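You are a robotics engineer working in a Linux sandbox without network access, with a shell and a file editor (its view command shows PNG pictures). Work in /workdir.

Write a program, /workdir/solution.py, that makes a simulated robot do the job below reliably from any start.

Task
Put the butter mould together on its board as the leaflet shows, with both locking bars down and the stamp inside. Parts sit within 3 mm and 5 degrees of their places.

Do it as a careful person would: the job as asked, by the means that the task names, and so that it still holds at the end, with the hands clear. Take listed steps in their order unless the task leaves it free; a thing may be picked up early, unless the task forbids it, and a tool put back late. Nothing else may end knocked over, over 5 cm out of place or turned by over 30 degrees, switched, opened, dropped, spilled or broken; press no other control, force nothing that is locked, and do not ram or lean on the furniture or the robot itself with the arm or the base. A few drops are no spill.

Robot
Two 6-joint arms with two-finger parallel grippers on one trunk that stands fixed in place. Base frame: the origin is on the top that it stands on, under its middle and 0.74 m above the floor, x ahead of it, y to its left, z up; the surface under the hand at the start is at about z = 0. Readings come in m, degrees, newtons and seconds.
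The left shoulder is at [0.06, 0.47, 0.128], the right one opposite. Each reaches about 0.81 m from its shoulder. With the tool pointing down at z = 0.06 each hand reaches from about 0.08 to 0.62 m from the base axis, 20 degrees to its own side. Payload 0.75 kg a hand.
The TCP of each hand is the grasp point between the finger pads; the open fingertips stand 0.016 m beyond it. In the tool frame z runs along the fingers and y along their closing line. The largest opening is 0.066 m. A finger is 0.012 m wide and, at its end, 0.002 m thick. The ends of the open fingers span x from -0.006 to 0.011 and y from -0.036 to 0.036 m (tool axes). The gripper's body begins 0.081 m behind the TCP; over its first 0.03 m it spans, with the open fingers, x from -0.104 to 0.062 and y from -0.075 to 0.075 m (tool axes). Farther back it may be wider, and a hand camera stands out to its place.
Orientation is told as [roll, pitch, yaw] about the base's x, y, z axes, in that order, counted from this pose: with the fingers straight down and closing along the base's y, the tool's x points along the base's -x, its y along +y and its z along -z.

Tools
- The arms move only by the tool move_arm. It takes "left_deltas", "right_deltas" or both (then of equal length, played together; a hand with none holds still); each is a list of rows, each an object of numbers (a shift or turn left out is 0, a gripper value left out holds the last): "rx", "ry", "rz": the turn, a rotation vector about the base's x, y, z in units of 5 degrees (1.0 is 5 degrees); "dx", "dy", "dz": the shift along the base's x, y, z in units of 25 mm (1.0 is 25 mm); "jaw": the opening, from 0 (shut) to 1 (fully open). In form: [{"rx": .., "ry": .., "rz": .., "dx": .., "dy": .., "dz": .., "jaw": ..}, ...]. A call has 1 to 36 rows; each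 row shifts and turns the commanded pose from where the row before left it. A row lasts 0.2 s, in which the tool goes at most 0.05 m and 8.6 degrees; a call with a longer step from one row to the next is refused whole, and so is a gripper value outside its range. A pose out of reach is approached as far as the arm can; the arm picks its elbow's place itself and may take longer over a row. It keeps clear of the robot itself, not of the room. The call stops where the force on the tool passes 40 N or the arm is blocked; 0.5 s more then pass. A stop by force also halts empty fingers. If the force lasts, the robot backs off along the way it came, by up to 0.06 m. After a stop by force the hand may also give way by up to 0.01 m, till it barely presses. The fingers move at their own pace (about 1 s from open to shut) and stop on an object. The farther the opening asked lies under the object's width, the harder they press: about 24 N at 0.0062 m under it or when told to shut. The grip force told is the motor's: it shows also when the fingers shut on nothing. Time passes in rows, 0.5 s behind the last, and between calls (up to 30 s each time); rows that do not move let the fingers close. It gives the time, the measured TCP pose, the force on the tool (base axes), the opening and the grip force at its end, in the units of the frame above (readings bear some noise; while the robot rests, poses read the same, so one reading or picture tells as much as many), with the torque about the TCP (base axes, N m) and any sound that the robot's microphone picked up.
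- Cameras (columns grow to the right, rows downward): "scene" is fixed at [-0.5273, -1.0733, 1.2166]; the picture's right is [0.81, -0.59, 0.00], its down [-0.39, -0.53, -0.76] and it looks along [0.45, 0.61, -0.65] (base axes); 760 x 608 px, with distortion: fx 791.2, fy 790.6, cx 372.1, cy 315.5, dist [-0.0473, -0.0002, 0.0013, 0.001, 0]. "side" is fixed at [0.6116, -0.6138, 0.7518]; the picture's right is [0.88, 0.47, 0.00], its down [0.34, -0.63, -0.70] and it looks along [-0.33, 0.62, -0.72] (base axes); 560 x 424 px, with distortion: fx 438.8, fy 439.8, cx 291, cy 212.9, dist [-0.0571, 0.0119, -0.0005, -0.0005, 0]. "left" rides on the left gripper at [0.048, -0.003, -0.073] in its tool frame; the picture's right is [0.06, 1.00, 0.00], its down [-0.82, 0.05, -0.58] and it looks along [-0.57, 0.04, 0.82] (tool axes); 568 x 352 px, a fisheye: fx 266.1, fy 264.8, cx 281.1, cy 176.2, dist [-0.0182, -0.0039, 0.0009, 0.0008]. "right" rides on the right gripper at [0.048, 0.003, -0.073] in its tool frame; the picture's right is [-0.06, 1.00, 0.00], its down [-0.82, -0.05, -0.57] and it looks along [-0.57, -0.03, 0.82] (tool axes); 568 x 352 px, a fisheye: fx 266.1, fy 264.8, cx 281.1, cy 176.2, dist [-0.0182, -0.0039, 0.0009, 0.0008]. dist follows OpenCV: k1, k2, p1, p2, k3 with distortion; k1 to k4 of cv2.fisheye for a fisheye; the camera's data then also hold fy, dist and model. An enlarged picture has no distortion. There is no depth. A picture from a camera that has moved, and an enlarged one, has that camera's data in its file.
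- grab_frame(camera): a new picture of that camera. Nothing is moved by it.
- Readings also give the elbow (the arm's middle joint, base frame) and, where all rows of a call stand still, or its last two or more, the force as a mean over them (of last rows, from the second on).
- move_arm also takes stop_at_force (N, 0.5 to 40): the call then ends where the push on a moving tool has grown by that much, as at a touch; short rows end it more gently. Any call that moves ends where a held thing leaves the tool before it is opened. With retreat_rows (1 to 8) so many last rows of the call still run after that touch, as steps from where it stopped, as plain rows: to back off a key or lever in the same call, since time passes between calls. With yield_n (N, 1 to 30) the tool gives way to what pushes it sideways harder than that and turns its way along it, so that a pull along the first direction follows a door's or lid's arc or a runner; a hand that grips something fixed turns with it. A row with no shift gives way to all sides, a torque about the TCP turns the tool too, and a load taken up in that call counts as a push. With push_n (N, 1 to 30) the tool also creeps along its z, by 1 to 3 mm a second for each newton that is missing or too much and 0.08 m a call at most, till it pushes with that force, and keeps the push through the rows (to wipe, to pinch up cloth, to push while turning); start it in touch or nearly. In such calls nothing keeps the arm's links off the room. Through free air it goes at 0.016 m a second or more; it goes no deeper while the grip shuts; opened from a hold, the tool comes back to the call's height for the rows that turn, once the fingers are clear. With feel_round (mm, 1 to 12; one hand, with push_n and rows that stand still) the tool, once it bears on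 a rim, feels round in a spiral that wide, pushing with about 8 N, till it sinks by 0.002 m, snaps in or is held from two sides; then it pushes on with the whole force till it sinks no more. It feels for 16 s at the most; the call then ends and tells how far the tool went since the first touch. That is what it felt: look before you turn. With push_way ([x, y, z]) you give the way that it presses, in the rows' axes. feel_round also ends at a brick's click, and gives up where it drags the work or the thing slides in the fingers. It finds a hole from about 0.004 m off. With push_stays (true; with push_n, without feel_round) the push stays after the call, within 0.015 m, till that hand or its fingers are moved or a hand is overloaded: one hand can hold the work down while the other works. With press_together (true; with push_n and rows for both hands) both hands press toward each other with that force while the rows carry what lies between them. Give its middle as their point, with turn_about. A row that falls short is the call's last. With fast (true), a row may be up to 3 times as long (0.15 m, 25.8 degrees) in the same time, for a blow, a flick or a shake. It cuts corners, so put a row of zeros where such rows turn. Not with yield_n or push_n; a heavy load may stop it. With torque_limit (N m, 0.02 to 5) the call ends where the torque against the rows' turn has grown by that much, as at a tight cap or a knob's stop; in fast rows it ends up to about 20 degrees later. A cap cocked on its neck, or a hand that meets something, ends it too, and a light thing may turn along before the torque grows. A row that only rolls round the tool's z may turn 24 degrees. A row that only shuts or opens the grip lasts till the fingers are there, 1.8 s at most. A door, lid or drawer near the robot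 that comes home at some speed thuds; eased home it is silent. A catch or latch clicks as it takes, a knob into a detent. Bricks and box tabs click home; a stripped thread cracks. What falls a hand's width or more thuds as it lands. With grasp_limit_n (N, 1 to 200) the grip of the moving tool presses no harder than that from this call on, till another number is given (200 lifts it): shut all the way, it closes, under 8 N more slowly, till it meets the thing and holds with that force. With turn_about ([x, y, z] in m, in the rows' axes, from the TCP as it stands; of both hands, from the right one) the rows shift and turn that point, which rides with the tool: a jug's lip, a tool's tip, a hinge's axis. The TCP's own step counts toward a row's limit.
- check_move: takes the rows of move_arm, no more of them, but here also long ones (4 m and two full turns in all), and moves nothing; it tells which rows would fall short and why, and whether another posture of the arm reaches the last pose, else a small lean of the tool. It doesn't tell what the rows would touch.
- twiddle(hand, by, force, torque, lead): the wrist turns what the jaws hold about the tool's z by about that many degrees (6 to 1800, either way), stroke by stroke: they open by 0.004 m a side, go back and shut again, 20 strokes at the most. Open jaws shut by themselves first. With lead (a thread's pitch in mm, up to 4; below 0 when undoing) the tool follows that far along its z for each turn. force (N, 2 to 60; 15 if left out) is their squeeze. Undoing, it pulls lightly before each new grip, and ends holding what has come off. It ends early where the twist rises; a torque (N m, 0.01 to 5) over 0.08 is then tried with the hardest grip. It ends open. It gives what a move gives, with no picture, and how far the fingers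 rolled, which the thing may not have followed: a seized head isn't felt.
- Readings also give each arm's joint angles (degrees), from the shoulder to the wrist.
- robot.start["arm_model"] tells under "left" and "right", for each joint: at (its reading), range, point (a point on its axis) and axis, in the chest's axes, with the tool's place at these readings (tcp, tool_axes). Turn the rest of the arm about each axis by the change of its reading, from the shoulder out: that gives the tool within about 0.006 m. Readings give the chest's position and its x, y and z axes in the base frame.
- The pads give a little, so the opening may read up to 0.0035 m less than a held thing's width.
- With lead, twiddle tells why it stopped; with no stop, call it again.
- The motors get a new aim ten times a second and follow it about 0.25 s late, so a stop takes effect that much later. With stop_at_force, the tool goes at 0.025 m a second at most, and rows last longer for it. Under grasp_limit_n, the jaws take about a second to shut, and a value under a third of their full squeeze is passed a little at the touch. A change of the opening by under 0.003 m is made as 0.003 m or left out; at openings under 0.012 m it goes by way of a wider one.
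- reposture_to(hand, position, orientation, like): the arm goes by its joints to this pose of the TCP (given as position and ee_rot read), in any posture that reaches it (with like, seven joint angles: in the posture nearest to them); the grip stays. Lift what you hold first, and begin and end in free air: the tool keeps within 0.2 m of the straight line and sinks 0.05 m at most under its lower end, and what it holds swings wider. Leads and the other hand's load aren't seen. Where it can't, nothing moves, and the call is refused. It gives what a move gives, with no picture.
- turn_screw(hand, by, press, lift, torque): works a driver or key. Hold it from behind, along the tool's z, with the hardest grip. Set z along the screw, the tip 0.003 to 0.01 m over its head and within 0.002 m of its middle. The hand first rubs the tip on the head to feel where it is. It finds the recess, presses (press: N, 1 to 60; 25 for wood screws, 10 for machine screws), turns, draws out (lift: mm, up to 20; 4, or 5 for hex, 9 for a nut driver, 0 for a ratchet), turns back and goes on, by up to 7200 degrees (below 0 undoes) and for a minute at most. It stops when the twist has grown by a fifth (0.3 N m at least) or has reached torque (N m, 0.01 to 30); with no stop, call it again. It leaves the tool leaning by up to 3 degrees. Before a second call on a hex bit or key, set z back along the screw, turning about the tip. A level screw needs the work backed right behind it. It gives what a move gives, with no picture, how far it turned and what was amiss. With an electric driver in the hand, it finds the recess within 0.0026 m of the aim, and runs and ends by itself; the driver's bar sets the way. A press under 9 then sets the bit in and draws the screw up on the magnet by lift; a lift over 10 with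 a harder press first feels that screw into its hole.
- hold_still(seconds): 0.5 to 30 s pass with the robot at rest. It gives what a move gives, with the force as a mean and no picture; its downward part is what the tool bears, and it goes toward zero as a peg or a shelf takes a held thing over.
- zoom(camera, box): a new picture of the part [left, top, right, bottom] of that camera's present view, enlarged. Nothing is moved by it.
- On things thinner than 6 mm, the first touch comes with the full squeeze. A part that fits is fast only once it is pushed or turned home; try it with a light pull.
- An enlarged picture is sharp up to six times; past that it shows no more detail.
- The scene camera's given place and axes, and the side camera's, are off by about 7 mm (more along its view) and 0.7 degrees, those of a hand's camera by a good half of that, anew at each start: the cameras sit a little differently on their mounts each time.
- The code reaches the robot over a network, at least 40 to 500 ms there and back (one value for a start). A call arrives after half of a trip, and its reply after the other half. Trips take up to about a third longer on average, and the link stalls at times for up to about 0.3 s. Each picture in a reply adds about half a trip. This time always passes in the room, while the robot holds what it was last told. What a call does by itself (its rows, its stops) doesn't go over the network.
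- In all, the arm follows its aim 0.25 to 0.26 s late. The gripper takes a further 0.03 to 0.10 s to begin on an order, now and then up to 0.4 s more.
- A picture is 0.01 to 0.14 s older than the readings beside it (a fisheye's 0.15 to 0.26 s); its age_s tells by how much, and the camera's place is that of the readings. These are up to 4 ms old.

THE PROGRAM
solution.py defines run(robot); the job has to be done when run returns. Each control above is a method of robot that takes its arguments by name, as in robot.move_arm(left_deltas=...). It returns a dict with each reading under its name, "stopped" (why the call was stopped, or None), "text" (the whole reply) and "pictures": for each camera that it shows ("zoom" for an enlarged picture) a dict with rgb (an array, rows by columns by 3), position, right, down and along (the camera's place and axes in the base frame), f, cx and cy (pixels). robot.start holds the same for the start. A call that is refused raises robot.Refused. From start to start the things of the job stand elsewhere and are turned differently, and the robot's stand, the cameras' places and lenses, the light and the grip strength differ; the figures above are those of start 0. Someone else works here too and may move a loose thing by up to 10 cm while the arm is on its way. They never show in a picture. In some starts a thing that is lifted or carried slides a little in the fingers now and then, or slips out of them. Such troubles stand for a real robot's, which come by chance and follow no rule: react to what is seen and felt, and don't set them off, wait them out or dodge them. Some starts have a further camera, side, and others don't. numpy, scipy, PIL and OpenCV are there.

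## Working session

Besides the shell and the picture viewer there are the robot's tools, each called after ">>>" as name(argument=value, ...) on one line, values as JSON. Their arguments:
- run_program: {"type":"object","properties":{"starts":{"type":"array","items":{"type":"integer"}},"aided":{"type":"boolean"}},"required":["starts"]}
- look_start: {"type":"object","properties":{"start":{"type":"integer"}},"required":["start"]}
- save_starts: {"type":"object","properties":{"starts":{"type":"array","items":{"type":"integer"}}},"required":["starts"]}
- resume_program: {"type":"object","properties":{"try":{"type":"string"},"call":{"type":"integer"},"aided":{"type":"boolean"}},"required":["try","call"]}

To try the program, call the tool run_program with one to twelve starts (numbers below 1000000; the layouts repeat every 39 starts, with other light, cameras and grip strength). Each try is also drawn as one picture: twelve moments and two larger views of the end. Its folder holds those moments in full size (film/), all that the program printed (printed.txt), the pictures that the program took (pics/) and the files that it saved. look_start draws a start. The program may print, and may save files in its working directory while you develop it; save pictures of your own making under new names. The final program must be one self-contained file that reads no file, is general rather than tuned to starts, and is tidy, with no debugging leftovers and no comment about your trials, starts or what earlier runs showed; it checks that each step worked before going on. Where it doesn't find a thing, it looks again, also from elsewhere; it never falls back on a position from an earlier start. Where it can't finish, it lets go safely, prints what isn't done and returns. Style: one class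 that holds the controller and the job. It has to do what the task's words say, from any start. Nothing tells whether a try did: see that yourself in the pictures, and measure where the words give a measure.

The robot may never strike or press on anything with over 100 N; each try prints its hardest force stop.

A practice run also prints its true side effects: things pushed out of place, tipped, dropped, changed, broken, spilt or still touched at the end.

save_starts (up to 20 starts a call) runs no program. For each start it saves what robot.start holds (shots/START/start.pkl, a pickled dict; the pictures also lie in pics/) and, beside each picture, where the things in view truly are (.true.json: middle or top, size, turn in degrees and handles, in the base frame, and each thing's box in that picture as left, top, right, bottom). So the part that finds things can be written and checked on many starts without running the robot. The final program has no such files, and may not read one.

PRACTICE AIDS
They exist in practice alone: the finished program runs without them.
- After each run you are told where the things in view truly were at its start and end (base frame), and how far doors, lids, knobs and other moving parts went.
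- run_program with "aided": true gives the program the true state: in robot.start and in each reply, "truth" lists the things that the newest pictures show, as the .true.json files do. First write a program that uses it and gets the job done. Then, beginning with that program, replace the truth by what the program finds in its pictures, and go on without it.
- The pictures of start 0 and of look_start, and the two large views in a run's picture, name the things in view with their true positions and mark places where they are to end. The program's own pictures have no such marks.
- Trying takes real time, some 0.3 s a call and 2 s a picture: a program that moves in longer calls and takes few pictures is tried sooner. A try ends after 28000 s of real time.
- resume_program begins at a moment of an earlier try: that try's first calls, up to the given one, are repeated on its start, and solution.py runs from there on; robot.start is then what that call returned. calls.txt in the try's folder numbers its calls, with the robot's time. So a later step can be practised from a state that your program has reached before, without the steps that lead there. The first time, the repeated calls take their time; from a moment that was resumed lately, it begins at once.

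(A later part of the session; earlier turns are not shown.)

```bash
cd /workdir && cat src/a_head.py src/b_init.py src/c_vision.py
```

```text
"""Puts the butter mould together: sides, ends, locking bars and stamp, in the leaflet's order.

The parts are found and followed by fitting their edges to the pictures. The same fit tells where
each hand truly is, so the arms' readings only have to bridge the short way between two looks.
A pose is a 4 x 4 matrix. A part's origin is the middle of its bottom, x its length, y its thickness.
"""
import itertools
import re
from types import SimpleNamespace

import cv2
import numpy as np
from scipy.spatial.transform import Rotation

MM = 0.001
DEG = np.pi / 180
DOWN = np.diag([-1.0, 1.0, -1.0, 1.0])

# Size (length, thickness, height) and cut-outs (x, y and z ranges) of the parts, in mm.
SHAPES = {
    "board": ((250, 130, 22), [((-105.6, 105.6), (s * 29.4, s * 46.6), (14, 22)) for s in (-1, 1)]),
    "side": ((210, 16, 60), [cut for s in (-1, 1) for cut in (
        ((s * 49.4, s * 62.6), (3, 8), (0, 60)), ((s * 74.4, s * 91.6), (-8, 8), (52, 60)))]),
    "end": ((69, 12, 52), []),
    "bar": ((128, 16, 28), [((s * 29.4, s * 46.6), (-8, 8), (0, 10)) for s in (-1, 1)]),
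    "stamp": ((97, 58, 14), []),
}
STAMP_HANDLE = [(13, 14, 20), (9, 20, 62), (16, 62, 84)]  # radius, from and to, in mm
BEVEL, KNOB_BEVEL = 0.8 * MM, 6 * MM
# Places on the board, in the leaflet's order: x, y, z in mm and the turn in degrees.
PLACES = {
    "side": [(0, -38, 14, 0), (0, 38, 14, 180)],
    "end": [(-56, 0, 22, 90), (56, 0, 22, 90)],
    "bar": [(-83, 0, 56, 90), (83, 0, 56, 90)],
    "stamp": [(0, 0, 22, 0)],
}
# Height of the grip on the part and its width there, in mm.
GRIP_HEIGHT = {"side": 41, "end": 38, "bar": 25, "stamp": 73}
GRIP_WIDTH = {"side": 16, "end": 12, "bar": 16, "stamp": 32}
# The way into a place: height and shift toward the leading end in mm, and tilt in degrees. One end
# enters first with room to spare and is then brought up to its wall, which lines up the other end.
ENTRIES = {
    "side": [(14, -1.8, 2.2), (9.5, -1.8, 2.2), (7, 1.0, 2.2), (4, 1.0, 1.8), (0, 0, 0)],
    "end": [(58.5, -1.4, 7), (53.5, -1.4, 7), (50, 1.3, 7), (45, 1.3, 7), (36, 0, 0), (0, 0, 0)],
    "bar": [(17, 1.0, 6), (15, 1.0, 6), (12, -1.0, 6), (9.5, 0.8, 5), (7.5, 0.8, 5), (4.5, -0.8, 4), (0, 0, 0)],
    "stamp": [(58, -1.2, 7), (53, -1.2, 7), (50.5, 1.0, 7), (45, 1.0, 6), (36, 0, 0), (0, 0, 0)],
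}
# Rolls about its length, in degrees, at which a fallen part lies on the table or leans on something.
FALLEN = {"side": 90, "end": 90, "bar": 90, "stamp": 101.5}
LEANING = (25, 50, 70)
# Sideways shifts, in mm, by which a part that rests on a rim feels for the opening.
SEARCH = (0, 0, 0, 0.9, 0.9, -0.9, -0.9, 1.7, 1.7, -1.7, -1.7)

SETBACKS = 25  # so often the robot looks again and goes on, before it gives up

TABLE_COLOUR = (0.8, 1.0, 0.795)  # red, green and blue under white light
LEAFLET_LEAN = 30 * DEG
LEAFLET_FOOT = (420 * MM, 193 * MM)
# The map of the table on which things are searched for.
CELL = 4 * MM
MAP_X, MAP_Y = np.arange(-0.5, 0.85, CELL), np.arange(-0.7, 0.7, CELL)

FULL_OPENING = 66 * MM
TRAVEL_HEIGHT = 115 * MM
UPPER_ARM, FOREARM, HAND = 0.306, 0.300, 0.200
# How far, either way, a joint's command can move before friction lets the joint follow.
PLAY = np.array([0.18, 0.5, 0.25, 0.1, 0.05, 0.35]) * DEG
STIFFNESS = 1.4 / MM  # N for each m by which the command lies beyond a touch
# Boxes (low and high corner, in mm) round the hand's body, in the tool frame.
HAND_BOXES = [((-30, -75, -111), (30, 75, -78)), ((-125, -25, -150), (-30, 25, -85)), ((30, -25, -105), (72, 25, -60)),
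              ((-14, -45, -78), (20, 45, -38)), ((-30, -35, -230), (30, 35, -111))]
FINGER_POINTS = np.array([(x, s * y, z) for x in (-6, 8) for s in (-1, 1) for y, z in ((15, 16), (28, -12))]) * MM
# Outline of a finger: x, the distance outward from its pad, and z, in mm.
FINGER_OUTLINE = [(10.8, 16.6, -15), (6, 1.1, 16), (6, 0, 16), (-4, 0, 16), (-9.5, 0, -35)]
# Parts of a hand camera's picture to enlarge, as shares of its width and height.
WIDE, NEAR = (0, 0, 1, 1), (0.176, 0, 0.824, 0.5)
# How far, in pixels, the rounds of a fit look for an edge.
WIDE_SPANS = (14, 10, 7, 5, 3, 2)


class Record(SimpleNamespace):
    """Named fields; two records are the same only if they are one object."""
    __eq__, __ne__, __hash__ = object.__eq__, object.__ne__, object.__hash__


def pose(xyz=(0, 0, 0), turn=(0, 0, 0)):
    T = np.eye(4)
    T[:3, :3] = Rotation.from_rotvec(turn).as_matrix()
    T[:3, 3] = xyz
    return T


def upright(x, y, z, yaw):
    return pose((x, y, z), (0, 0, yaw))


def yaw_of(T):
    return np.arctan2(T[1, 0], T[0, 0])


def inv(T):
    out = np.eye(4)
    out[:3, :3] = T[:3, :3].T
    out[:3, 3] = -T[:3, :3].T @ T[:3, 3]
    return out


def carry(T, points):
    return points @ T[:3, :3].T + T[:3, 3]


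def gap(A, B):
    """Shift and turn from pose A to pose B, in the axes of A."""
    D = inv(A) @ B
    return np.r_[D[:3, 3], Rotation.from_matrix(D[:3, :3]).as_rotvec()]


def twist(A, B):
    """Shift and turn from pose A to pose B, in the base's axes."""
    return np.r_[B[:3, 3] - A[:3, 3], Rotation.from_matrix(B[:3, :3] @ A[:3, :3].T).as_rotvec()]


def twisted(T, move):
    out = pose(turn=move[3:]) @ T
    out[:3, 3] = T[:3, 3] + move[:3]
    return out


def raised(T, height):
    return pose((0, 0, height)) @ T


def tilt_of(T, axis=2):
    """How far one of the pose's axes is off the vertical, whichever way it points."""
    return np.arccos(min(abs(T[2, axis]), 1))


def withdrawn(T, grip, distance):
    """The tool at a distance from its grip on a part: above an upright part, else backward along the fingers."""
    return raised(T @ grip, distance) if T[2, 2] > 0.99 else T @ grip @ pose((0, 0, -distance))


def spread(shift, turn):
    """Six numbers in m and radians from shifts in mm and turns in degrees."""
    return np.r_[np.broadcast_to(shift, 3) * MM, np.broadcast_to(turn, 3) * DEG]


def unit(v):
    return v / (np.linalg.norm(v, axis=-1, keepdims=True) + 1e-12)


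def lattice(*axes):
    return np.stack(np.meshgrid(*axes, indexing="ij"), -1).reshape(-1, len(axes))


def box_points(low, high, step):
    return lattice(*[np.linspace(a, b, int(np.ceil((b - a) / step)) + 1) for a, b in zip(low, high)])


def without(things, others):
    return [thing for thing in things if thing not in others]


def share_of(mask, region):
    return (mask & region).sum() / max(region.sum(), 1)


def sample(image, uv, outside=0.0):
    """The picture's values at the pixels uv, of any shape."""
    flat = uv.reshape(-1, 2).astype(np.float32)
    padded = np.resize(flat, (len(flat) // 1024 + 1, 1024, 2))
    values = cv2.remap(image, padded, None, cv2.INTER_LINEAR, borderValue=outside)
    return values.reshape((-1,) + image.shape[2:])[:len(flat)].reshape(uv.shape[:-1] + image.shape[2:])


def camera_pose(picture):
    u, _, vt = np.linalg.svd(np.array([picture["right"], picture["down"], picture["along"]]).T)
    T = pose(picture["position"])
    T[:3, :3] = u @ vt
    return T


MAST = pose((0.012, 0, 0.05), (0, -16 * DEG, 0))  # the robot's own pole, along z


class MouldBuilder:
    def __init__(self, robot):
        self.robot = robot
        self.models = {kind: self.build_model(kind) for kind in SHAPES}
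        self.hand_points = np.vstack([box_points(low, high, 30) for low, high in HAND_BOXES]) * MM
        self.board = Record(kind="board", T=np.eye(4), seat=None)
        self.lost = [self.board] + [Record(kind=kind, T=None, seat=None) for kind in PLACES for _ in PLACES[kind]]
        self.parts, self.leaflet, self.wall = [], None, None
        self.table = np.ones((len(MAP_X), len(MAP_Y)), np.float32)
        self.random = np.random.default_rng(0)
        self.fixed = [self.new_eye(name) for name in ("scene", "side") if name in robot.start["pictures"]]
        self.arms = [self.new_arm(name) for name in ("left", "right")]
        self.take_readings(robot.start)

    def new_eye(self, name):
        """A camera, with the gains that take out its colour cast."""
        first = self.robot.start["pictures"][name]
        rgb = cv2.GaussianBlur(first["rgb"].astype(np.float32), (0, 0), 1.5)
        r, g, b = cv2.split(rgb)
        table = (g > 50) & (g > 1.03 * r) & (2 * g > 1.15 * (r + b))
        gains = TABLE_COLOUR / np.median(rgb[table] / g[table, None], axis=0) if table.sum() > 500 else np.ones(3)
        return Record(name=name, T=camera_pose(first), first=first, gains=gains, doubt=spread(8, 0.8))

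    def new_arm(self, name):
        start = self.robot.start
        read = self.read_pose(start, name)
        shoulder = np.add(start["chest position"], start["arm_model"][name]["point"][1])
        eye = self.new_eye(name)
        return Record(name=name, shoulder=shoulder, read=read, eye=eye, mount=inv(read) @ eye.T, bias=np.zeros(12),
                      slack=np.zeros(6), last_look=None, mishaps=[], held=None, grip=None, hold=None, taken_from=None)

    # ---- Models and pictures ----

    @staticmethod
    def build_model(kind):
        """A part as solid boxes, and points along its edges with the two faces that meet there."""
        size, cuts = SHAPES[kind]
        low, high = np.array([-size[0] / 2, -size[1] / 2, 0]), np.array([size[0] / 2, size[1] / 2, size[2]])
        cuts = [np.sort(cut, axis=1) for cut in cuts]
        grid = [np.unique([low[a], high[a]] + [v for cut in cuts for v in cut[a]]) for a in range(3)]
        middles = np.stack(np.meshgrid(*[(g[1:] + g[:-1]) / 2 for g in grid], indexing="ij"), -1)
        solid = np.ones(middles.shape[:3], bool)
        for cut in cuts:
            solid &= ~((middles > cut[:, 0]) & (middles < cut[:, 1])).all(-1)
        boxes = [[[g[i + k] for g, i in zip(grid, cell)] for k in (0, 1)] for cell in np.argwhere(solid)]
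        rows, axes = [], np.eye(3)
        for a, b, c in ((0, 1, 2), (1, 2, 0), (2, 0, 1)):
            cells = np.pad(solid, 1).transpose(a, b, c)
            for j, k in itertools.product(range(len(grid[b])), range(len(grid[c]))):
                at = 0
                for around, stretch in itertools.groupby(tuple(q.ravel()) for q in cells[1:-1, j:j + 2, k:k + 2]):
                    start, at = at, at + len(list(stretch))
                    if sum(around) not in (1, 3):
                        continue
                    convex = sum(around) == 1
                    signs = (np.array(divmod(around.index(convex), 2)) * 2 - 1) * (-1 if convex else 1)
                    first, last = grid[a][start] + 1.5, grid[a][at] - 1.5
                    edge = rows[-1][-1] + 1 if rows else 0
                    for t in np.linspace(first, last, max(3, int((last - first) / 3))):
                        point = axes[a] * t + axes[b] * grid[b][j] + axes[c] * grid[c][k]
                        rows.append(np.r_[point * MM, axes[a], axes[b] * signs[0], axes[c] * signs[1], convex, edge])
        hull, straight = [(low, high)], len(rows)
        if kind == "stamp":
            hull += [((-r, -r, z0), (r, r, z1)) for r, z0, z1 in STAMP_HANDLE]
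            boxes += [((-r * a, -r * b, z0), (r * a, r * b, z1)) for r, z0, z1 in STAMP_HANDLE
                      for a, b in ((0.9, 0.4), (0.7, 0.7), (0.4, 0.9))]
            radius, bottom, top = STAMP_HANDLE[-1]
            for (z, up), k in itertools.product(((bottom, -1), (top, 1)), range(36)):
                out, along = upright(0, 0, 0, k * 10 * DEG)[:3, :2].T
                rows.append(np.r_[(out * radius + [0, 0, z]) * MM, along, out, 0, 0, up, 1, rows[-1][-1] + (k % 6 == 0)])
        rows = np.array(rows)
        return Record(
            size=np.array(size) * MM, boxes=np.array(boxes) * MM, hull=np.array(hull) * MM,
            body=np.vstack([box_points(*box, 20) for box in hull]) * MM, point=rows[:, :3], along=rows[:, 3:6],
            face1=rows[:, 6:9], face2=rows[:, 9:12], convex=rows[:, 12] > 0, edge=rows[:, 13].astype(int),
            bevel=np.where(np.arange(len(rows)) < straight, BEVEL, KNOB_BEVEL) * rows[:, 12])

    @staticmethod
    def make_view(picture, eye):
        """Sorts a picture's pixels into wood, table, paper and robot."""
        rgb = (picture["rgb"] * eye.gains).astype(np.float32)
        r, g, b = cv2.split(cv2.GaussianBlur(rgb, (0, 0), 0.7))
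        tones = cv2.merge([(r + g + b) / 3, 1.5 * (r - g)])
        r, g, b = cv2.split(cv2.GaussianBlur(rgb, (0, 0), 1.0))
        red, blue = (r - g) / (r + g + 6), (g - b) / (g + b + 6)
        wood = (red > 0.025) & (red + blue > 0.12)
        table = (red < -0.05) & (blue > 0.02)
        dark = (~wood & ~table & (g < 100) | (g < 40) & (np.abs(red) < 0.08)).astype(np.uint8)
        robot = cv2.dilate(cv2.morphologyEx(dark, cv2.MORPH_OPEN, np.ones((5, 5))), np.ones((7, 7))) > 0
        return Record(eye=eye, f=picture["f"], centre=np.array([picture["cx"], picture["cy"]]), rgb=rgb,
                               size=np.array(rgb.shape[1::-1]), tones=tones, wood=wood, table=table, robot=robot,
                               paper=~wood & ~table & (g > 100))

    def snap(self, eye, shares):
        """An enlarged picture of a part of the camera's view, given in shares of its width and height."""
        box = np.clip(shares, 0, 1) * np.tile(eye.first["rgb"].shape[1::-1], 2)
        reply = self.robot.zoom(camera=eye.name, box=[int(round(v)) for v in box])
        return self.make_view(reply["pictures"]["zoom"], eye)

    def snap_around(self, eye, centre, radius):
        """A fixed camera's picture of a ball round the centre, or None where that is out of its view."""
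        first, local = eye.first, carry(inv(eye.T), np.asarray(centre))
        size = np.array(first["rgb"].shape[1::-1])
        middle = (local[:2] / local[2] * first["f"] + [first["cx"], first["cy"]]) / size
        if local[2] < 0.1 or np.abs(middle - 0.5).max() > 0.5:
            return None
        half = np.clip(radius / local[2] * first["f"] / size[0], 1 / 12, 1 / 2)
        middle = np.clip(middle, half, 1 - half)
        return self.snap(eye, np.r_[middle - half, middle + half])

    @staticmethod
    def project(view, points):
        local = carry(inv(view.eye.T), points)
        return local[..., :2] / np.maximum(local[..., 2:], 1e-3) * view.f + view.centre, local

    # ---- Fitting the models to the pictures ----

    def ray_hits(self, origin, points, parts):
        """Where the rays from origin through the points first enter a part; 1 is at the point."""
        first = np.full(len(points), np.inf)
        for part in parts:
            back, boxes = inv(part.T), self.models[part.kind].boxes
            start = carry(back, origin)
            step = 1 / (carry(back, points) - start + 1e-12)
            a, b = (boxes[:, 0].min(0) - start) * step, (boxes[:, 1].max(0) - start) * step
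            near = np.flatnonzero(np.minimum(a, b).max(1) < np.maximum(a, b).min(1))
            if len(near):
                a, b = (boxes[:, 0, None] - start) * step[near], (boxes[:, 1, None] - start) * step[near]
                enter, leave = np.minimum(a, b).max(2), np.maximum(a, b).min(2)
                first[near] = np.minimum(first[near], np.where((enter < leave) & (enter > 0), enter, np.inf).min(0))
        return first

    def visible_edges(self, view, part, parts):
        """The part's edge points that this view shows. Free ones are on its outline, with no part behind."""
        model, R, origin = self.models[part.kind], part.T[:3, :3], view.eye.T[:3, 3]
        point = carry(part.T, model.point)
        uv, local = self.project(view, point)
        sight = unit(origin - point)
        n1, n2 = model.face1 @ R.T, model.face2 @ R.T
        facing = np.sort([(n1 * sight).sum(1), (n2 * sight).sum(1)], axis=0).T
        keep = np.where(model.convex, facing[:, 1], facing[:, 0]) > 0
        keep = np.flatnonzero(keep & (local[:, 2] > 0.02) & (uv > 6).all(1) & (uv < view.size - 7).all(1))
        keep = keep[~view.robot[uv[keep, 1].astype(int), uv[keep, 0].astype(int)]]
        point, sight, n1, n2, facing, local, convex, bevel = (
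            x[keep] for x in (point, sight, n1, n2, facing, local, model.convex, model.bevel))
        reach = np.linalg.norm(local, axis=1)
        across = np.cross(model.along[keep] @ R.T, sight)
        seen = np.linalg.norm(across, axis=1) > 0.25
        across = unit(across) * np.where(((n1 + n2) * across).sum(1) < 0, -1, 1)[:, None]
        outline = convex & (facing[:, 0] <= 0)
        beside = point + across * (outline * 2.5 * reach / view.f)[:, None]
        hit, hit_beside = np.split(self.ray_hits(origin, np.r_[point + (n1 + n2) * 0.1 * MM, beside], parts), 2)
        seen &= (hit > 1 - 0.3 * MM / reach) & (hit_beside > 1 - 1.5 * MM / reach) & (outline | (bevel <= BEVEL))
        point += bevel[:, None] * (np.where(outline[:, None], across, unit(n1 + n2)) - n1 - n2)
        return Record(
            view=view, part=part, point=carry(inv(part.T), point[seen]), edge=model.edge[keep][seen],
            normal=unit((across @ view.eye.T[:3, :3])[seen, :2]), scale=view.f / local[seen, 2],
            outline=outline[seen], free=(outline & np.isinf(hit_beside))[seen])

    def match_edges(self, e, span):
        """Looks across each edge point, as far as span pixels, for the step in brightness or from wood to table."""
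        e.uv = self.project(e.view, carry(e.part.T, e.point))[0]
        steps = np.arange(-np.ceil(span) - 2, np.ceil(span) + 2.01, 0.5)
        line = e.uv[:, None] + steps[:, None] * e.normal[:, None]
        tangent = e.normal[:, None, ::-1] * [1, -1]
        profile = sum(cv2.remap(e.view.tones, (line + k * tangent).astype(np.float32), None, cv2.INTER_LINEAR,
                                borderMode=cv2.BORDER_REPLICATE) for k in (-1.5, 0, 1.5)) / 3
        slope = (profile[:, 3:] + profile[:, 2:-1] - profile[:, 1:-2] - profile[:, :-3]) / 2
        by_colour = e.free & (sample(e.view.paper.astype(np.float32), line[:, -1]) < 0.5)
        strength = np.where(by_colour[:, None], np.maximum(-slope[..., 1], 0), np.linalg.norm(slope, axis=2))
        middle, at = strength[:, 1:-1], (steps[4:-1] + steps[1:-4]) / 2
        peak = (middle >= strength[:, :-2]) & (middle > strength[:, 2:]) & (middle > 2)
        best = (peak * np.minimum(middle, 25) * np.exp(-(at / span) ** 2)).argmax(1)
        rows = np.arange(len(best))
        before, e.strength, after = (strength[rows, best + k] for k in range(3))
        e.miss = at[best] + 0.25 * (before - after) / np.minimum(before - 2 * e.strength + after, -1e-6)
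        e.found = peak[rows, best] & (np.abs(e.miss) <= span)
        e.target = e.uv + e.normal * e.miss[:, None]
        return e

    def edges_of(self, views, parts):
        everything = list(parts) + without(self.parts, parts)
        edges = [self.visible_edges(view, part, everything) for view in views for part in parts]
        return [e for e in edges if len(e.point)]

    def adjust(self, views, parts, ties, spans):
        """Moves cameras and parts till the models' edges lie on the pictures' edges.

        Each tie (body, base, expected, doubt) frees a body and holds it near an expected pose, which
        counts from the base, or from the table where that is None. Gives the matched edges.
        """
        bodies = list(dict.fromkeys(tie[0] for tie in ties))
        columns = {body: slice(6 * k, 6 * k + 6) for k, body in enumerate(bodies)}
        for index, span in enumerate(spans):
            if index % 2 == 0:
                edges = self.edges_of(views, parts)
            for e in edges:
                self.match_edges(e, span)
            for step in range(3):
                terms = [self.edge_term(e, span, span / (2 + 2 * step)) for e in edges]
                terms += [self.tie_term(*tie) for tie in ties]
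                H, g = np.eye(6 * len(bodies)) * 1e-6, np.zeros(6 * len(bodies))
                for miss, weight, slopes in terms:
                    slopes = [(columns[body], J) for body, J in slopes if body in columns]
                    for rows, J in slopes:
                        g[rows] += J.T @ (weight * miss)
                        for cols, K in slopes:
                            H[rows, cols] += J.T @ (K * weight[:, None])
                for body, move in zip(bodies, -np.linalg.solve(H, g).reshape(-1, 6)):
                    body.T = body.T @ pose(move[:3], move[3:])
        return [self.match_edges(e, 2.5) for e in self.edges_of(views, parts)]

    def edge_term(self, e, span, width):
        view, part = e.view, e.part
        uv, local = self.project(view, carry(part.T, e.point))
        miss = ((uv - e.target) * e.normal).sum(1)
        slope = np.c_[e.normal, -(e.normal * local[:, :2]).sum(1) / local[:, 2]] * (view.f / local[:, 2:])
        own = slope @ view.eye.T[:3, :3].T @ part.T[:3, :3]
        sigma = np.hypot(0.3, 0.12 * MM * e.scale) * np.where(e.outline, 1, 2) + 0.1 * max(span - 3, 0)
        weight = (e.found & (e.free | (span <= 4))) * np.minimum(e.strength / 8, 1) / sigma ** 2
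        weight /= np.sqrt(np.maximum(np.bincount(e.edge)[e.edge], 3))
        weight /= (1 + (miss / np.maximum(1.5 * sigma, width)) ** 2) ** 2
        return miss, weight, [(view.eye, -np.c_[slope, np.cross(local, slope)]), (part, np.c_[own, np.cross(e.point, own)])]

    @staticmethod
    def tie_term(body, base, expected, doubt):
        home = expected if base is None else base.T @ expected
        slopes = [(body, np.kron(np.eye(2), home[:3, :3].T @ body.T[:3, :3]))]
        if base is not None:
            J = np.kron(np.eye(2), -expected[:3, :3].T)
            J[:3, 3:] = -expected[:3, :3].T @ np.cross(np.eye(3), carry(inv(base.T), body.T[:3, 3])).T
            slopes.append((base, J))
        return gap(home, body.T), doubt ** -2.0, slopes

    @staticmethod
    def support(edges, part, least=12):
        """The share of the part's visible outline that the pictures bear out."""
        edges = [e for e in edges if e.part is part]
        good = sum((e.outline & e.found & (np.abs(e.miss) < 1 + 0.2 * MM * e.scale)).sum() for e in edges)
        return good / max(sum(e.outline.sum() for e in edges), least)

    def turn_eye(self, view, parts, limit):
        """Turns a camera by up to limit, so that the parts' outlines lie between wood and table."""
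        edges = self.edges_of([view], parts)
        if sum(e.free.sum() for e in edges) < 20:
            return
        uv = np.vstack([self.project(view, carry(e.part.T, e.point[e.free]))[0] for e in edges])
        normal = np.vstack([e.normal[e.free] for e in edges])
        step = limit / 7
        margin = max(2.0, step * view.f)
        wood, table = (cv2.GaussianBlur(mask.astype(np.float32), (0, 0), margin / 2)
                       for mask in (view.wood, view.table + 0.6 * view.paper))
        turns = lattice(np.arange(-7, 8), np.arange(-7, 8), np.arange(-6, 7, 2)) * step
        matrices = Rotation.from_rotvec(turns).as_matrix()

        def seen(image, side):
            rays = np.c_[(uv + side * margin * normal - view.centre) / view.f, np.ones(len(uv))] @ matrices
            return sample(image, rays[..., :2] / rays[..., 2:] * view.f + view.centre)

        score = (seen(wood, -1) * seen(table, 1)).mean(1)
        best = np.argmax(score * (1 - 0.15 * (turns ** 2).sum(1) / limit ** 2))
        if score[best] > 0.2:
            view.eye.T = view.eye.T @ pose(turn=turns[best])

    def find_mount(self, arm):
        """Finds where the camera truly sits on the hand, from the open fingers in its picture."""
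        view = self.snap(arm.eye, NEAR)
        corners = np.array(FINGER_OUTLINE) * MM + [0, arm.opening / 2, 0]
        point = np.vstack([np.linspace(a, b, n + 2)[1:-1] for a, b, n in zip(corners, corners[1:], (30, 0, 10, 30))])
        along = np.repeat(np.diff(corners, axis=0), (30, 0, 10, 30), axis=0)
        point, along = np.r_[point, point * [1, -1, 1]], np.r_[along, -along * [1, -1, 1]]
        brightness = np.log(view.rgb.mean(2) + 20)
        shift = np.zeros(3)
        for step, count in ((2.0, 8), (0.7, 4), (0.25, 4), (0.1, 3)):
            margin = 1 + 2 * step
            image = cv2.GaussianBlur(brightness, (0, 0), margin / 2)
            shifts = shift + lattice(*[np.arange(-count, count + 1) * step * MM] * 3)
            local = (point - arm.mount[:3, 3] - shifts[:, None]) @ arm.mount[:3, :3]
            uv = local[..., :2] / local[..., 2:] * view.f + view.centre
            normal = unit(np.cross(local, along @ arm.mount[:3, :3])[..., :2])
            inside, outside = (sample(image, uv + side * margin * normal, np.nan) for side in (-1, 1))
            contrast = np.nan_to_num(np.tanh(2 * (outside - inside)))
            shift = shifts[contrast.sum(1).argmax()]
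        arm.mount = pose(shift) @ arm.mount
        self.update(arm)
```

```bash
cd /workdir && cat src/d_motion.py src/e_look.py
```

```text
    # ---- The arms ----

    @staticmethod
    def read_pose(reply, name):
        T = pose(reply[name + "_position"])
        T[:3, :3] = Rotation.from_euler("xyz", reply[name + "_ee_rot"], degrees=True).as_matrix()
        return T @ DOWN

    def take_readings(self, reply):
        for arm in self.arms:
            arm.read = self.read_pose(reply, arm.name)
            arm.opening = reply[arm.name + "_grip_width"]
            arm.force = np.array(reply[arm.name + "_wrist_force"])
            self.update(arm)

    def update(self, arm):
        """Works out from the reading where the tool, its camera and the held part truly are."""
        arm.tool = twisted(arm.read, self.bias_slopes(arm, arm.read) @ arm.bias)
        arm.eye.T, arm.eye.doubt = arm.tool @ arm.mount, spread(8, 3)
        if arm.last_look is not None:
            way = twist(arm.last_look, arm.read)
            way = min(np.linalg.norm(way[:3]) + 0.1 * np.linalg.norm(way[3:]), 0.4)
            arm.eye.doubt = spread(0.5 + 10 * way, 0.15 + 2.5 * way)
        if arm.held:
            arm.held.T = arm.tool @ arm.grip

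    @staticmethod
    def linkage(arm, T):
        """The arm's posture, elbow up, with the tool at the pose T."""
        wrist = T[:3, 3] - HAND * T[:3, 2]
        out = wrist - arm.shoulder
        span, radial, up = np.linalg.norm(out), unit(out * [1, 1, 0]), np.array([0, 0, 1.0])
        rise = np.arcsin(out[2] / span) + np.arccos(min(1, (UPPER_ARM ** 2 + span ** 2 - FOREARM ** 2) / (2 * UPPER_ARM * span)))
        elbow = arm.shoulder + UPPER_ARM * (np.cos(rise) * radial + np.sin(rise) * up)
        forearm, hinge = unit(wrist - elbow), np.array([-radial[1], radial[0], 0])
        pitch = unit(np.cross(forearm, T[:3, 2]))
        return Record(
            span=span, bend=np.arccos(forearm @ T[:3, 2]), roll=np.arctan2(-pitch @ T[:3, 0], pitch @ T[:3, 1]),
            elbow=elbow, wrist=wrist, axes=np.array([up, hinge, hinge, forearm, pitch, T[:3, 2]]),
            pivots=np.array([arm.shoulder, arm.shoulder, elbow, wrist, wrist, wrist]))

    def bias_slopes(self, arm, T):
        """How the tool is displaced by errors of the six joints, of its own set, and of the arm's place."""
        link = self.linkage(arm, T)
        slopes = np.zeros((6, 12))
        slopes[:, :6] = np.c_[np.cross(link.axes, T[:3, 3] - link.pivots), link.axes].T
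        slopes[3:, 6:9], slopes[:3, 9:] = T[:3, :3], np.eye(3)
        return slopes

    def learn_bias(self, arm, tool):
        """Takes in that the tool was seen at this pose."""
        slopes = self.bias_slopes(arm, arm.read)
        weights = np.r_[[0.5 * DEG] * 3, [1 * DEG] * 3, [0.4 * DEG] * 3, [8 * MM] * 3] ** 2
        miss = twist(arm.read, tool) - slopes @ arm.bias
        arm.bias = arm.bias + weights * (slopes.T @ np.linalg.solve(slopes * weights @ slopes.T, miss))
        arm.last_look = arm.read
        self.update(arm)

    def reading_for(self, arm, tool):
        read = tool
        for _ in range(3):
            read = twisted(tool, -self.bias_slopes(arm, read) @ arm.bias)
        return read

    def joint_moves(self, arm, move):
        return np.linalg.solve(self.bias_slopes(arm, arm.read)[:, :6], move)

    @staticmethod
    def rows_for(moves):
        return [dict(zip(("dx", "dy", "dz", "rx", "ry", "rz"), map(float, move / spread(25, 5)))) for move in moves]

    def send(self, arm, moves, opening=None):
        """Plays the moves, one row each, and keeps track of the joints' play."""
        rows, before = self.rows_for(moves), arm.read
        if opening is not None:
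            rows[0]["jaw"] = float(np.clip(opening / FULL_OPENING, 0, 1))
        for at in range(0, len(rows), 36):
            reply = self.robot.move_arm(**{arm.name + "_deltas": rows[at:at + 36]})
            self.take_readings(reply)
            if arm.held and arm.opening < arm.hold.width - 5 * MM:
                self.lose(arm)
            if reply["stopped"]:
                raise LookupError(reply["stopped"])
        asked = self.joint_moves(arm, moves[-1])
        moved = asked if len(moves) > 1 else self.joint_moves(arm, twist(before, arm.read))
        arm.slack = np.where(np.abs(moved) > 0.15 * DEG, np.sign(moved) * PLAY, np.clip(arm.slack + asked - moved, -PLAY, PLAY))

    def lose(self, arm):
        part, arm.held = arm.held, None
        self.forget(part)
        raise LookupError(f"the {part.kind} slipped out of the fingers")

    def take_up(self, arm, move):
        """What has to be added to a move to take up the play of the joints that it turns."""
        joints = self.joint_moves(arm, move)
        share = np.clip(np.abs(joints) / (0.08 * DEG) - 0.3, 0, 1)
        return self.bias_slopes(arm, arm.read)[:, :6] @ (share * (np.sign(joints) * PLAY - arm.slack))

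    def nudge(self, arm, move, opening=None):
        self.send(arm, [move + self.take_up(arm, move)], opening)

    def follow(self, arm, tools, opening=None, pace=15 * MM):
        """Leads the tool through the poses, by at most pace in a row."""
        moves, last = [], arm.read
        for tool in tools:
            read = self.reading_for(arm, tool)
            move, last = twist(last, read), read
            count = int(max(np.linalg.norm(move[:3]) / pace, np.linalg.norm(move[3:]) / (8.4 * DEG))) + 1
            moves += [move / count] * count
        self.send(arm, [self.take_up(arm, moves[0])] + moves, opening)

    def set_fingers(self, arm, opening):
        self.send(arm, [np.zeros(6)], opening)

    def settle(self, arm, tool, within, opening=None):
        """Brings the soft arm to a pose nearby, to within the given shifts and turns if it can."""
        if opening or (np.abs(twist(arm.tool, tool)) > within).any():
            self.follow(arm, [tool], opening)
        for _ in range(4):
            miss = twist(arm.tool, tool)
            if (np.abs(miss) < within).all() or np.abs(miss[:3]).max() > 20 * MM or np.abs(miss[3:]).max() > 5 * DEG:
                break
            self.nudge(arm, miss * np.where(np.abs(miss) < within / 2, 0, 0.8))
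        return bool((np.abs(twist(arm.tool, tool)) < 3 * within).all())

    # ---- Keeping clear ----

    def obstacles(self, *except_for):
        """Boxes (way into their frame, low corner, high corner) round all that the arm must not touch."""
        boxes = [(inv(part.T), *box) for part in without(self.parts, except_for) for box in self.models[part.kind].hull]
        boxes += [(inv(upright(0, 0, 0, turn)), np.array([-0.044, -0.044, 0]), np.array([0.044, 0.044, 0.085]))
                  for turn in (0, np.pi / 4)]
        boxes.append((inv(MAST), np.array([-0.03, -0.025, 0]), np.array([0.03, 0.025, 0.7])))
        for other in self.arms:
            boxes.append((pose(-other.shoulder), np.array([-0.065, -0.065, -0.13]), np.array([0.065, 0.065, 0.05])))
            boxes.append((pose(-other.shoulder), np.array([-0.21, -0.1, -0.13]), np.array([0.1, 0.1, -0.09])))
        if self.leaflet is not None:
            front = self.leaflet @ pose(turn=(0, LEAFLET_LEAN, 0))
            boxes.append((inv(front), np.array([0, -0.215, 0]), np.array([0.06, 0.215, 0.31])))
            boxes.append((inv(self.leaflet), np.array([0.15, -0.215, 0]), np.array([0.2, 0.215, 0.265])))
            boxes.append((inv(self.wall), np.array([0, -1, 0]), np.array([0.3, 1, 1])))
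        return boxes

    @staticmethod
    def clearance(poses, boxes, points):
        """For each pose, how near the points that it carries come to a box."""
        poses = np.array(poses)
        points = points @ poses[:, :3, :3].transpose(0, 2, 1) + poses[:, None, :3, 3]
        nearest = np.full(len(poses), np.inf)
        for back, low, high in boxes:
            inside = carry(back, points)
            beyond = np.maximum(low - inside, inside - high)
            distance = np.linalg.norm(np.maximum(beyond, 0), axis=2) + np.minimum(beyond.max(2), 0)
            nearest = np.minimum(nearest, distance.min(1))
        return nearest

    def hand_clearance(self, tools, boxes, load=None):
        """For each pose of the tool, how near the hand comes to the table, or it or its load to a box."""
        points = self.hand_points if load is None else np.r_[self.hand_points, load]
        return np.minimum(self.clearance(tools, boxes, points), [carry(tool, self.hand_points)[:, 2].min() for tool in tools])

    @staticmethod
    def crowding(clearance):
        return (np.maximum(25 * MM - clearance, 0) / (12 * MM)) ** 2 + 20 * (clearance < 4 * MM)

    def strain(self, arm, tool):
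        """How awkward a pose is for the arm, counting the mishaps that it had there; infinite out of reach."""
        if tool[2, 2] > -np.cos(75 * DEG):
            return np.inf
        link = self.linkage(arm, twisted(tool, -self.bias_slopes(arm, tool) @ arm.bias))
        roll = max(abs(link.roll), abs(self.to_polar(arm, tool)[3]))
        off_mast = np.hypot(*carry(inv(MAST), np.linspace(link.elbow, link.wrist, 8))[:, :2].T).min()
        if not (0.17 < link.span < 0.596 and 20 * DEG < link.bend < 121 * DEG and roll < 166 * DEG and off_mast > 0.06):
            return np.inf
        mishaps = sum((np.abs(twist(tool, other)) < spread((25, 25, 100), 12)).all() for other in arm.mishaps)
        return (max(link.span - 0.55, 0) / 0.02) ** 2 + (roll / (160 * DEG)) ** 6 + (max(0.1 - off_mast, 0) / 0.015) ** 2 + 8 * mishaps

    @staticmethod
    def to_polar(arm, tool):
        """Bearing and distance from the shoulder, height, the hand's roll, and its lean in two ways."""
        out = tool[:3, 3] - arm.shoulder
        bearing, level = np.arctan2(out[1], out[0]), tool @ DOWN
        lean_x, lean_y, yaw = Rotation.from_matrix(level[:3, :3]).as_euler("xyz")
        return np.array([bearing, np.hypot(*out[:2]), tool[2, 3], (yaw - bearing + np.pi) % (2 * np.pi) - np.pi, lean_x, lean_y])

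    @staticmethod
    def from_polar(arm, polar):
        bearing, distance, height, roll, lean_x, lean_y = polar
        outward = np.array([np.cos(bearing), np.sin(bearing), 0])
        tool = pose(arm.shoulder * [1, 1, 0] + outward * distance + [0, 0, height])
        tool[:3, :3] = Rotation.from_euler("xyz", [lean_x, lean_y, bearing + roll]).as_matrix()
        tool = tool @ DOWN
        wrist = tool[:3, 3] - HAND * tool[:3, 2] - arm.shoulder
        tool[:3, 3] -= outward * max(0, np.hypot(*wrist[:2]) - np.sqrt(0.596 ** 2 - wrist[2] ** 2))
        return tool

    def route(self, arm, goal):
        """A way to the goal over the parts, with its corners moved about till it is clear of all else too."""
        load = carry(arm.grip, self.models[arm.held.kind].body) if arm.held else FINGER_POINTS
        height = TRAVEL_HEIGHT - min((np.r_[load, self.hand_points] @ T[2, :3]).min() for T in (arm.tool, goal))
        start, end, boxes = self.to_polar(arm, arm.tool), self.to_polar(arm, goal), self.obstacles(arm.held)
        step = np.array([4 * DEG, 35 * MM, 30 * MM, 8 * DEG, 6 * DEG, 6 * DEG])

        def way_by(corners):
            corners[:, 2] = np.clip(corners[:, 2], height, 0.36)
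            stops = np.vstack([start, corners, end])
            tools = [self.from_polar(arm, polar) for a, b in zip(stops, stops[1:])
                     for polar in np.linspace(a, b, int(np.ceil(np.abs((b - a) / step).max())) + 1)[1:]] or [goal]
            costs = self.crowding(self.hand_clearance(tools, boxes, load) - 8 * MM)
            costs += np.minimum([self.strain(arm, tool) / 5 for tool in tools], 10)
            clear = all(cost < 1 or tool[2, 3] < height - 5 * MM for cost, tool in zip(costs, tools))
            return Record(corners=corners, tools=tools, cost=costs.sum() + 0.1 * len(tools), clear=clear)

        best = way_by(np.linspace(start, end, 4))
        for _ in range(150):
            if best.clear:
                break
            corners, (first, last) = best.corners.copy(), np.sort(self.random.integers(0, 4, 2))
            corners[first:last + 1] += self.random.normal(size=6) * (self.random.random(6) < 0.3) * step * [2, 2, 1.5, 6, 2, 2]
            best = min(best, way_by(corners), key=lambda way: way.cost)
        return best.tools

    def travel(self, arm, goal, opening=None):
        """Goes to the goal by a way in which the robot finds no hindrance."""
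        for _ in range(3):
            tools = self.route(arm, goal)
            checked = tools[::-(len(tools) // 36 + 1)][::-1]
            reads = [arm.read] + [self.reading_for(arm, tool) for tool in checked]
            reply = self.robot.check_move(**{arm.name + "_deltas": self.rows_for(map(twist, reads, reads[1:]))})
            hindrance = re.search(r"\(row (\d+): (?!the arm is stretched)", reply["text"])
            if hindrance:
                arm.mishaps.append(checked[int(hindrance[1]) - 1])
                continue
            self.follow(arm, tools, opening, pace=45 * MM)
            if (np.abs(twist(arm.tool, tools[-1])) < spread(35, 8)).all():
                return
            break
        arm.mishaps.append(goal)
        raise LookupError(f"the {arm.name} arm finds no way")

    def park(self, arm):
        goal = self.from_polar(arm, [np.sign(arm.shoulder[1]) * 5 * DEG, 0.26, 0.24, 0, 0, 0])
        if np.linalg.norm(twist(arm.tool, goal)[:3]) > 0.05:
            self.travel(arm, goal)

    # ---- Looking ----

    def grounded(self, kind, T):
        """The pose, raised or lowered till the part touches the table."""
        return raised(T, -carry(T, self.models[kind].body)[:, 2].min())

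    def squared(self, kind, T):
        """The nearest pose in which the part has a face on the table."""
        axis = np.abs(T[2, :3]).argmax()
        turn = unit(np.cross(T[:3, axis] * np.sign(T[2, axis]), [0, 0, 1])) * tilt_of(T, axis)
        return self.grounded(kind, twisted(T, np.r_[0, 0, 0, turn]))

    def tie(self, part, leeway=1, board=None):
        """What is known of a part's pose before a look: it is held, set in the mould, leans, or rests on the table."""
        for arm in self.arms:
            if arm.held is part:
                slide = gap(np.eye(4), arm.grip @ arm.hold.T)
                expected = pose(slide[:3] * [1, 0, 1], slide[3:] * [0, 1, 0]) @ inv(arm.hold.T)
                pinched = np.abs(arm.hold.T[:3, 1]) > 0.7
                doubt = spread(2, 2) if part.kind == "stamp" else spread(2 - 1.6 * pinched, 0.45 + 1.55 * pinched)
                return part, arm.eye, inv(arm.mount) @ expected, doubt
        if part.seat is not None:
            return part, board or self.board, part.seat, spread((0.6, 0.6, 0.2), (0.6, 0.1, 0.4))
        vertical = np.abs(part.T[2, :3]) > np.cos(3 * DEG)
        if not vertical.any():
            return part, None, self.grounded(part.kind, part.T), spread(2 * leeway, 2 * leeway)
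        doubt = spread(np.where(vertical, 0.05, leeway), np.where(vertical, 0.7 * leeway, 0.05))
        return part, None, self.squared(part.kind, part.T), doubt

    def find_in_hand(self, arm, views):
        """Searches for the held part where it may have slid to between the fingers."""
        part, tool, first, best = arm.held, arm.eye.T @ inv(arm.mount), arm.grip, (0.6, arm.grip)
        for turn, x, z in lattice((0, -12, 12, -25, 25), (0, -8, 8), (0, 8, 16)):
            arm.grip = pose((x * MM, 0, z * MM), (0, turn * DEG, 0)) @ first
            part.T = tool @ arm.grip
            support = self.support(self.adjust(views, [part], [self.tie(part)], WIDE_SPANS), part)
            best = max(best, (support, inv(tool) @ part.T), key=lambda fit: fit[0])
            if support > 0.88:
                break
        arm.grip, part.T = best[1], tool @ best[1]

    def look(self, arm, centre, zooms=(NEAR,), fixed=False):
        """Fits the hand's camera, and the parts near the centre, to new pictures. Gives the matched edges."""
        views, held, doubt = [self.snap(arm.eye, shares) for shares in zooms], arm.held, arm.eye.doubt
        parts = [part for part in without(self.parts, [held]) if np.hypot(*(part.T[:2, 3] - centre[:2])) < 0.25 or part is self.board]
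        ties = [(arm.eye, None, arm.eye.T, doubt)] + [self.tie(part) for part in parts]
        if doubt[3] > 0.5 * DEG:
            self.turn_eye(views[0], parts, 3 * doubt[3])
        if held:
            held.T = arm.eye.T @ inv(arm.mount) @ arm.grip
            parts, ties = parts + [held], ties + [self.tie(held)]
        edges = self.adjust(views, parts, ties, WIDE_SPANS if doubt[3] > 0.5 * DEG else WIDE_SPANS[2:])
        if held and self.support(edges, held) < 0.75:
            self.find_in_hand(arm, views)
            ties[-1] = self.tie(held)
            edges = self.adjust(views, parts, ties, WIDE_SPANS[2:])
        placed = sum(e.outline.sum() for e in edges if e.part is not held and self.support(edges, e.part) > 0.5) > 20
        if fixed:
            others = [view for view in (self.snap_around(eye, centre, 0.16) for eye in self.fixed) if view]
            ties += [(view.eye, None, view.eye.T, view.eye.doubt) for view in others]
            edges = self.adjust(views + others, parts, ties, (8, 5, 4, 3, 2, 2) if placed else (28, 20) + WIDE_SPANS)
            placed = placed or self.support([e for e in edges if e.view in others], held) > 0.6
        if held and self.support(edges, held) > 0.5:
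            arm.grip = arm.mount @ inv(arm.eye.T) @ held.T
        if placed:
            self.learn_bias(arm, arm.eye.T @ inv(arm.mount))
        self.update(arm)
        return edges
```

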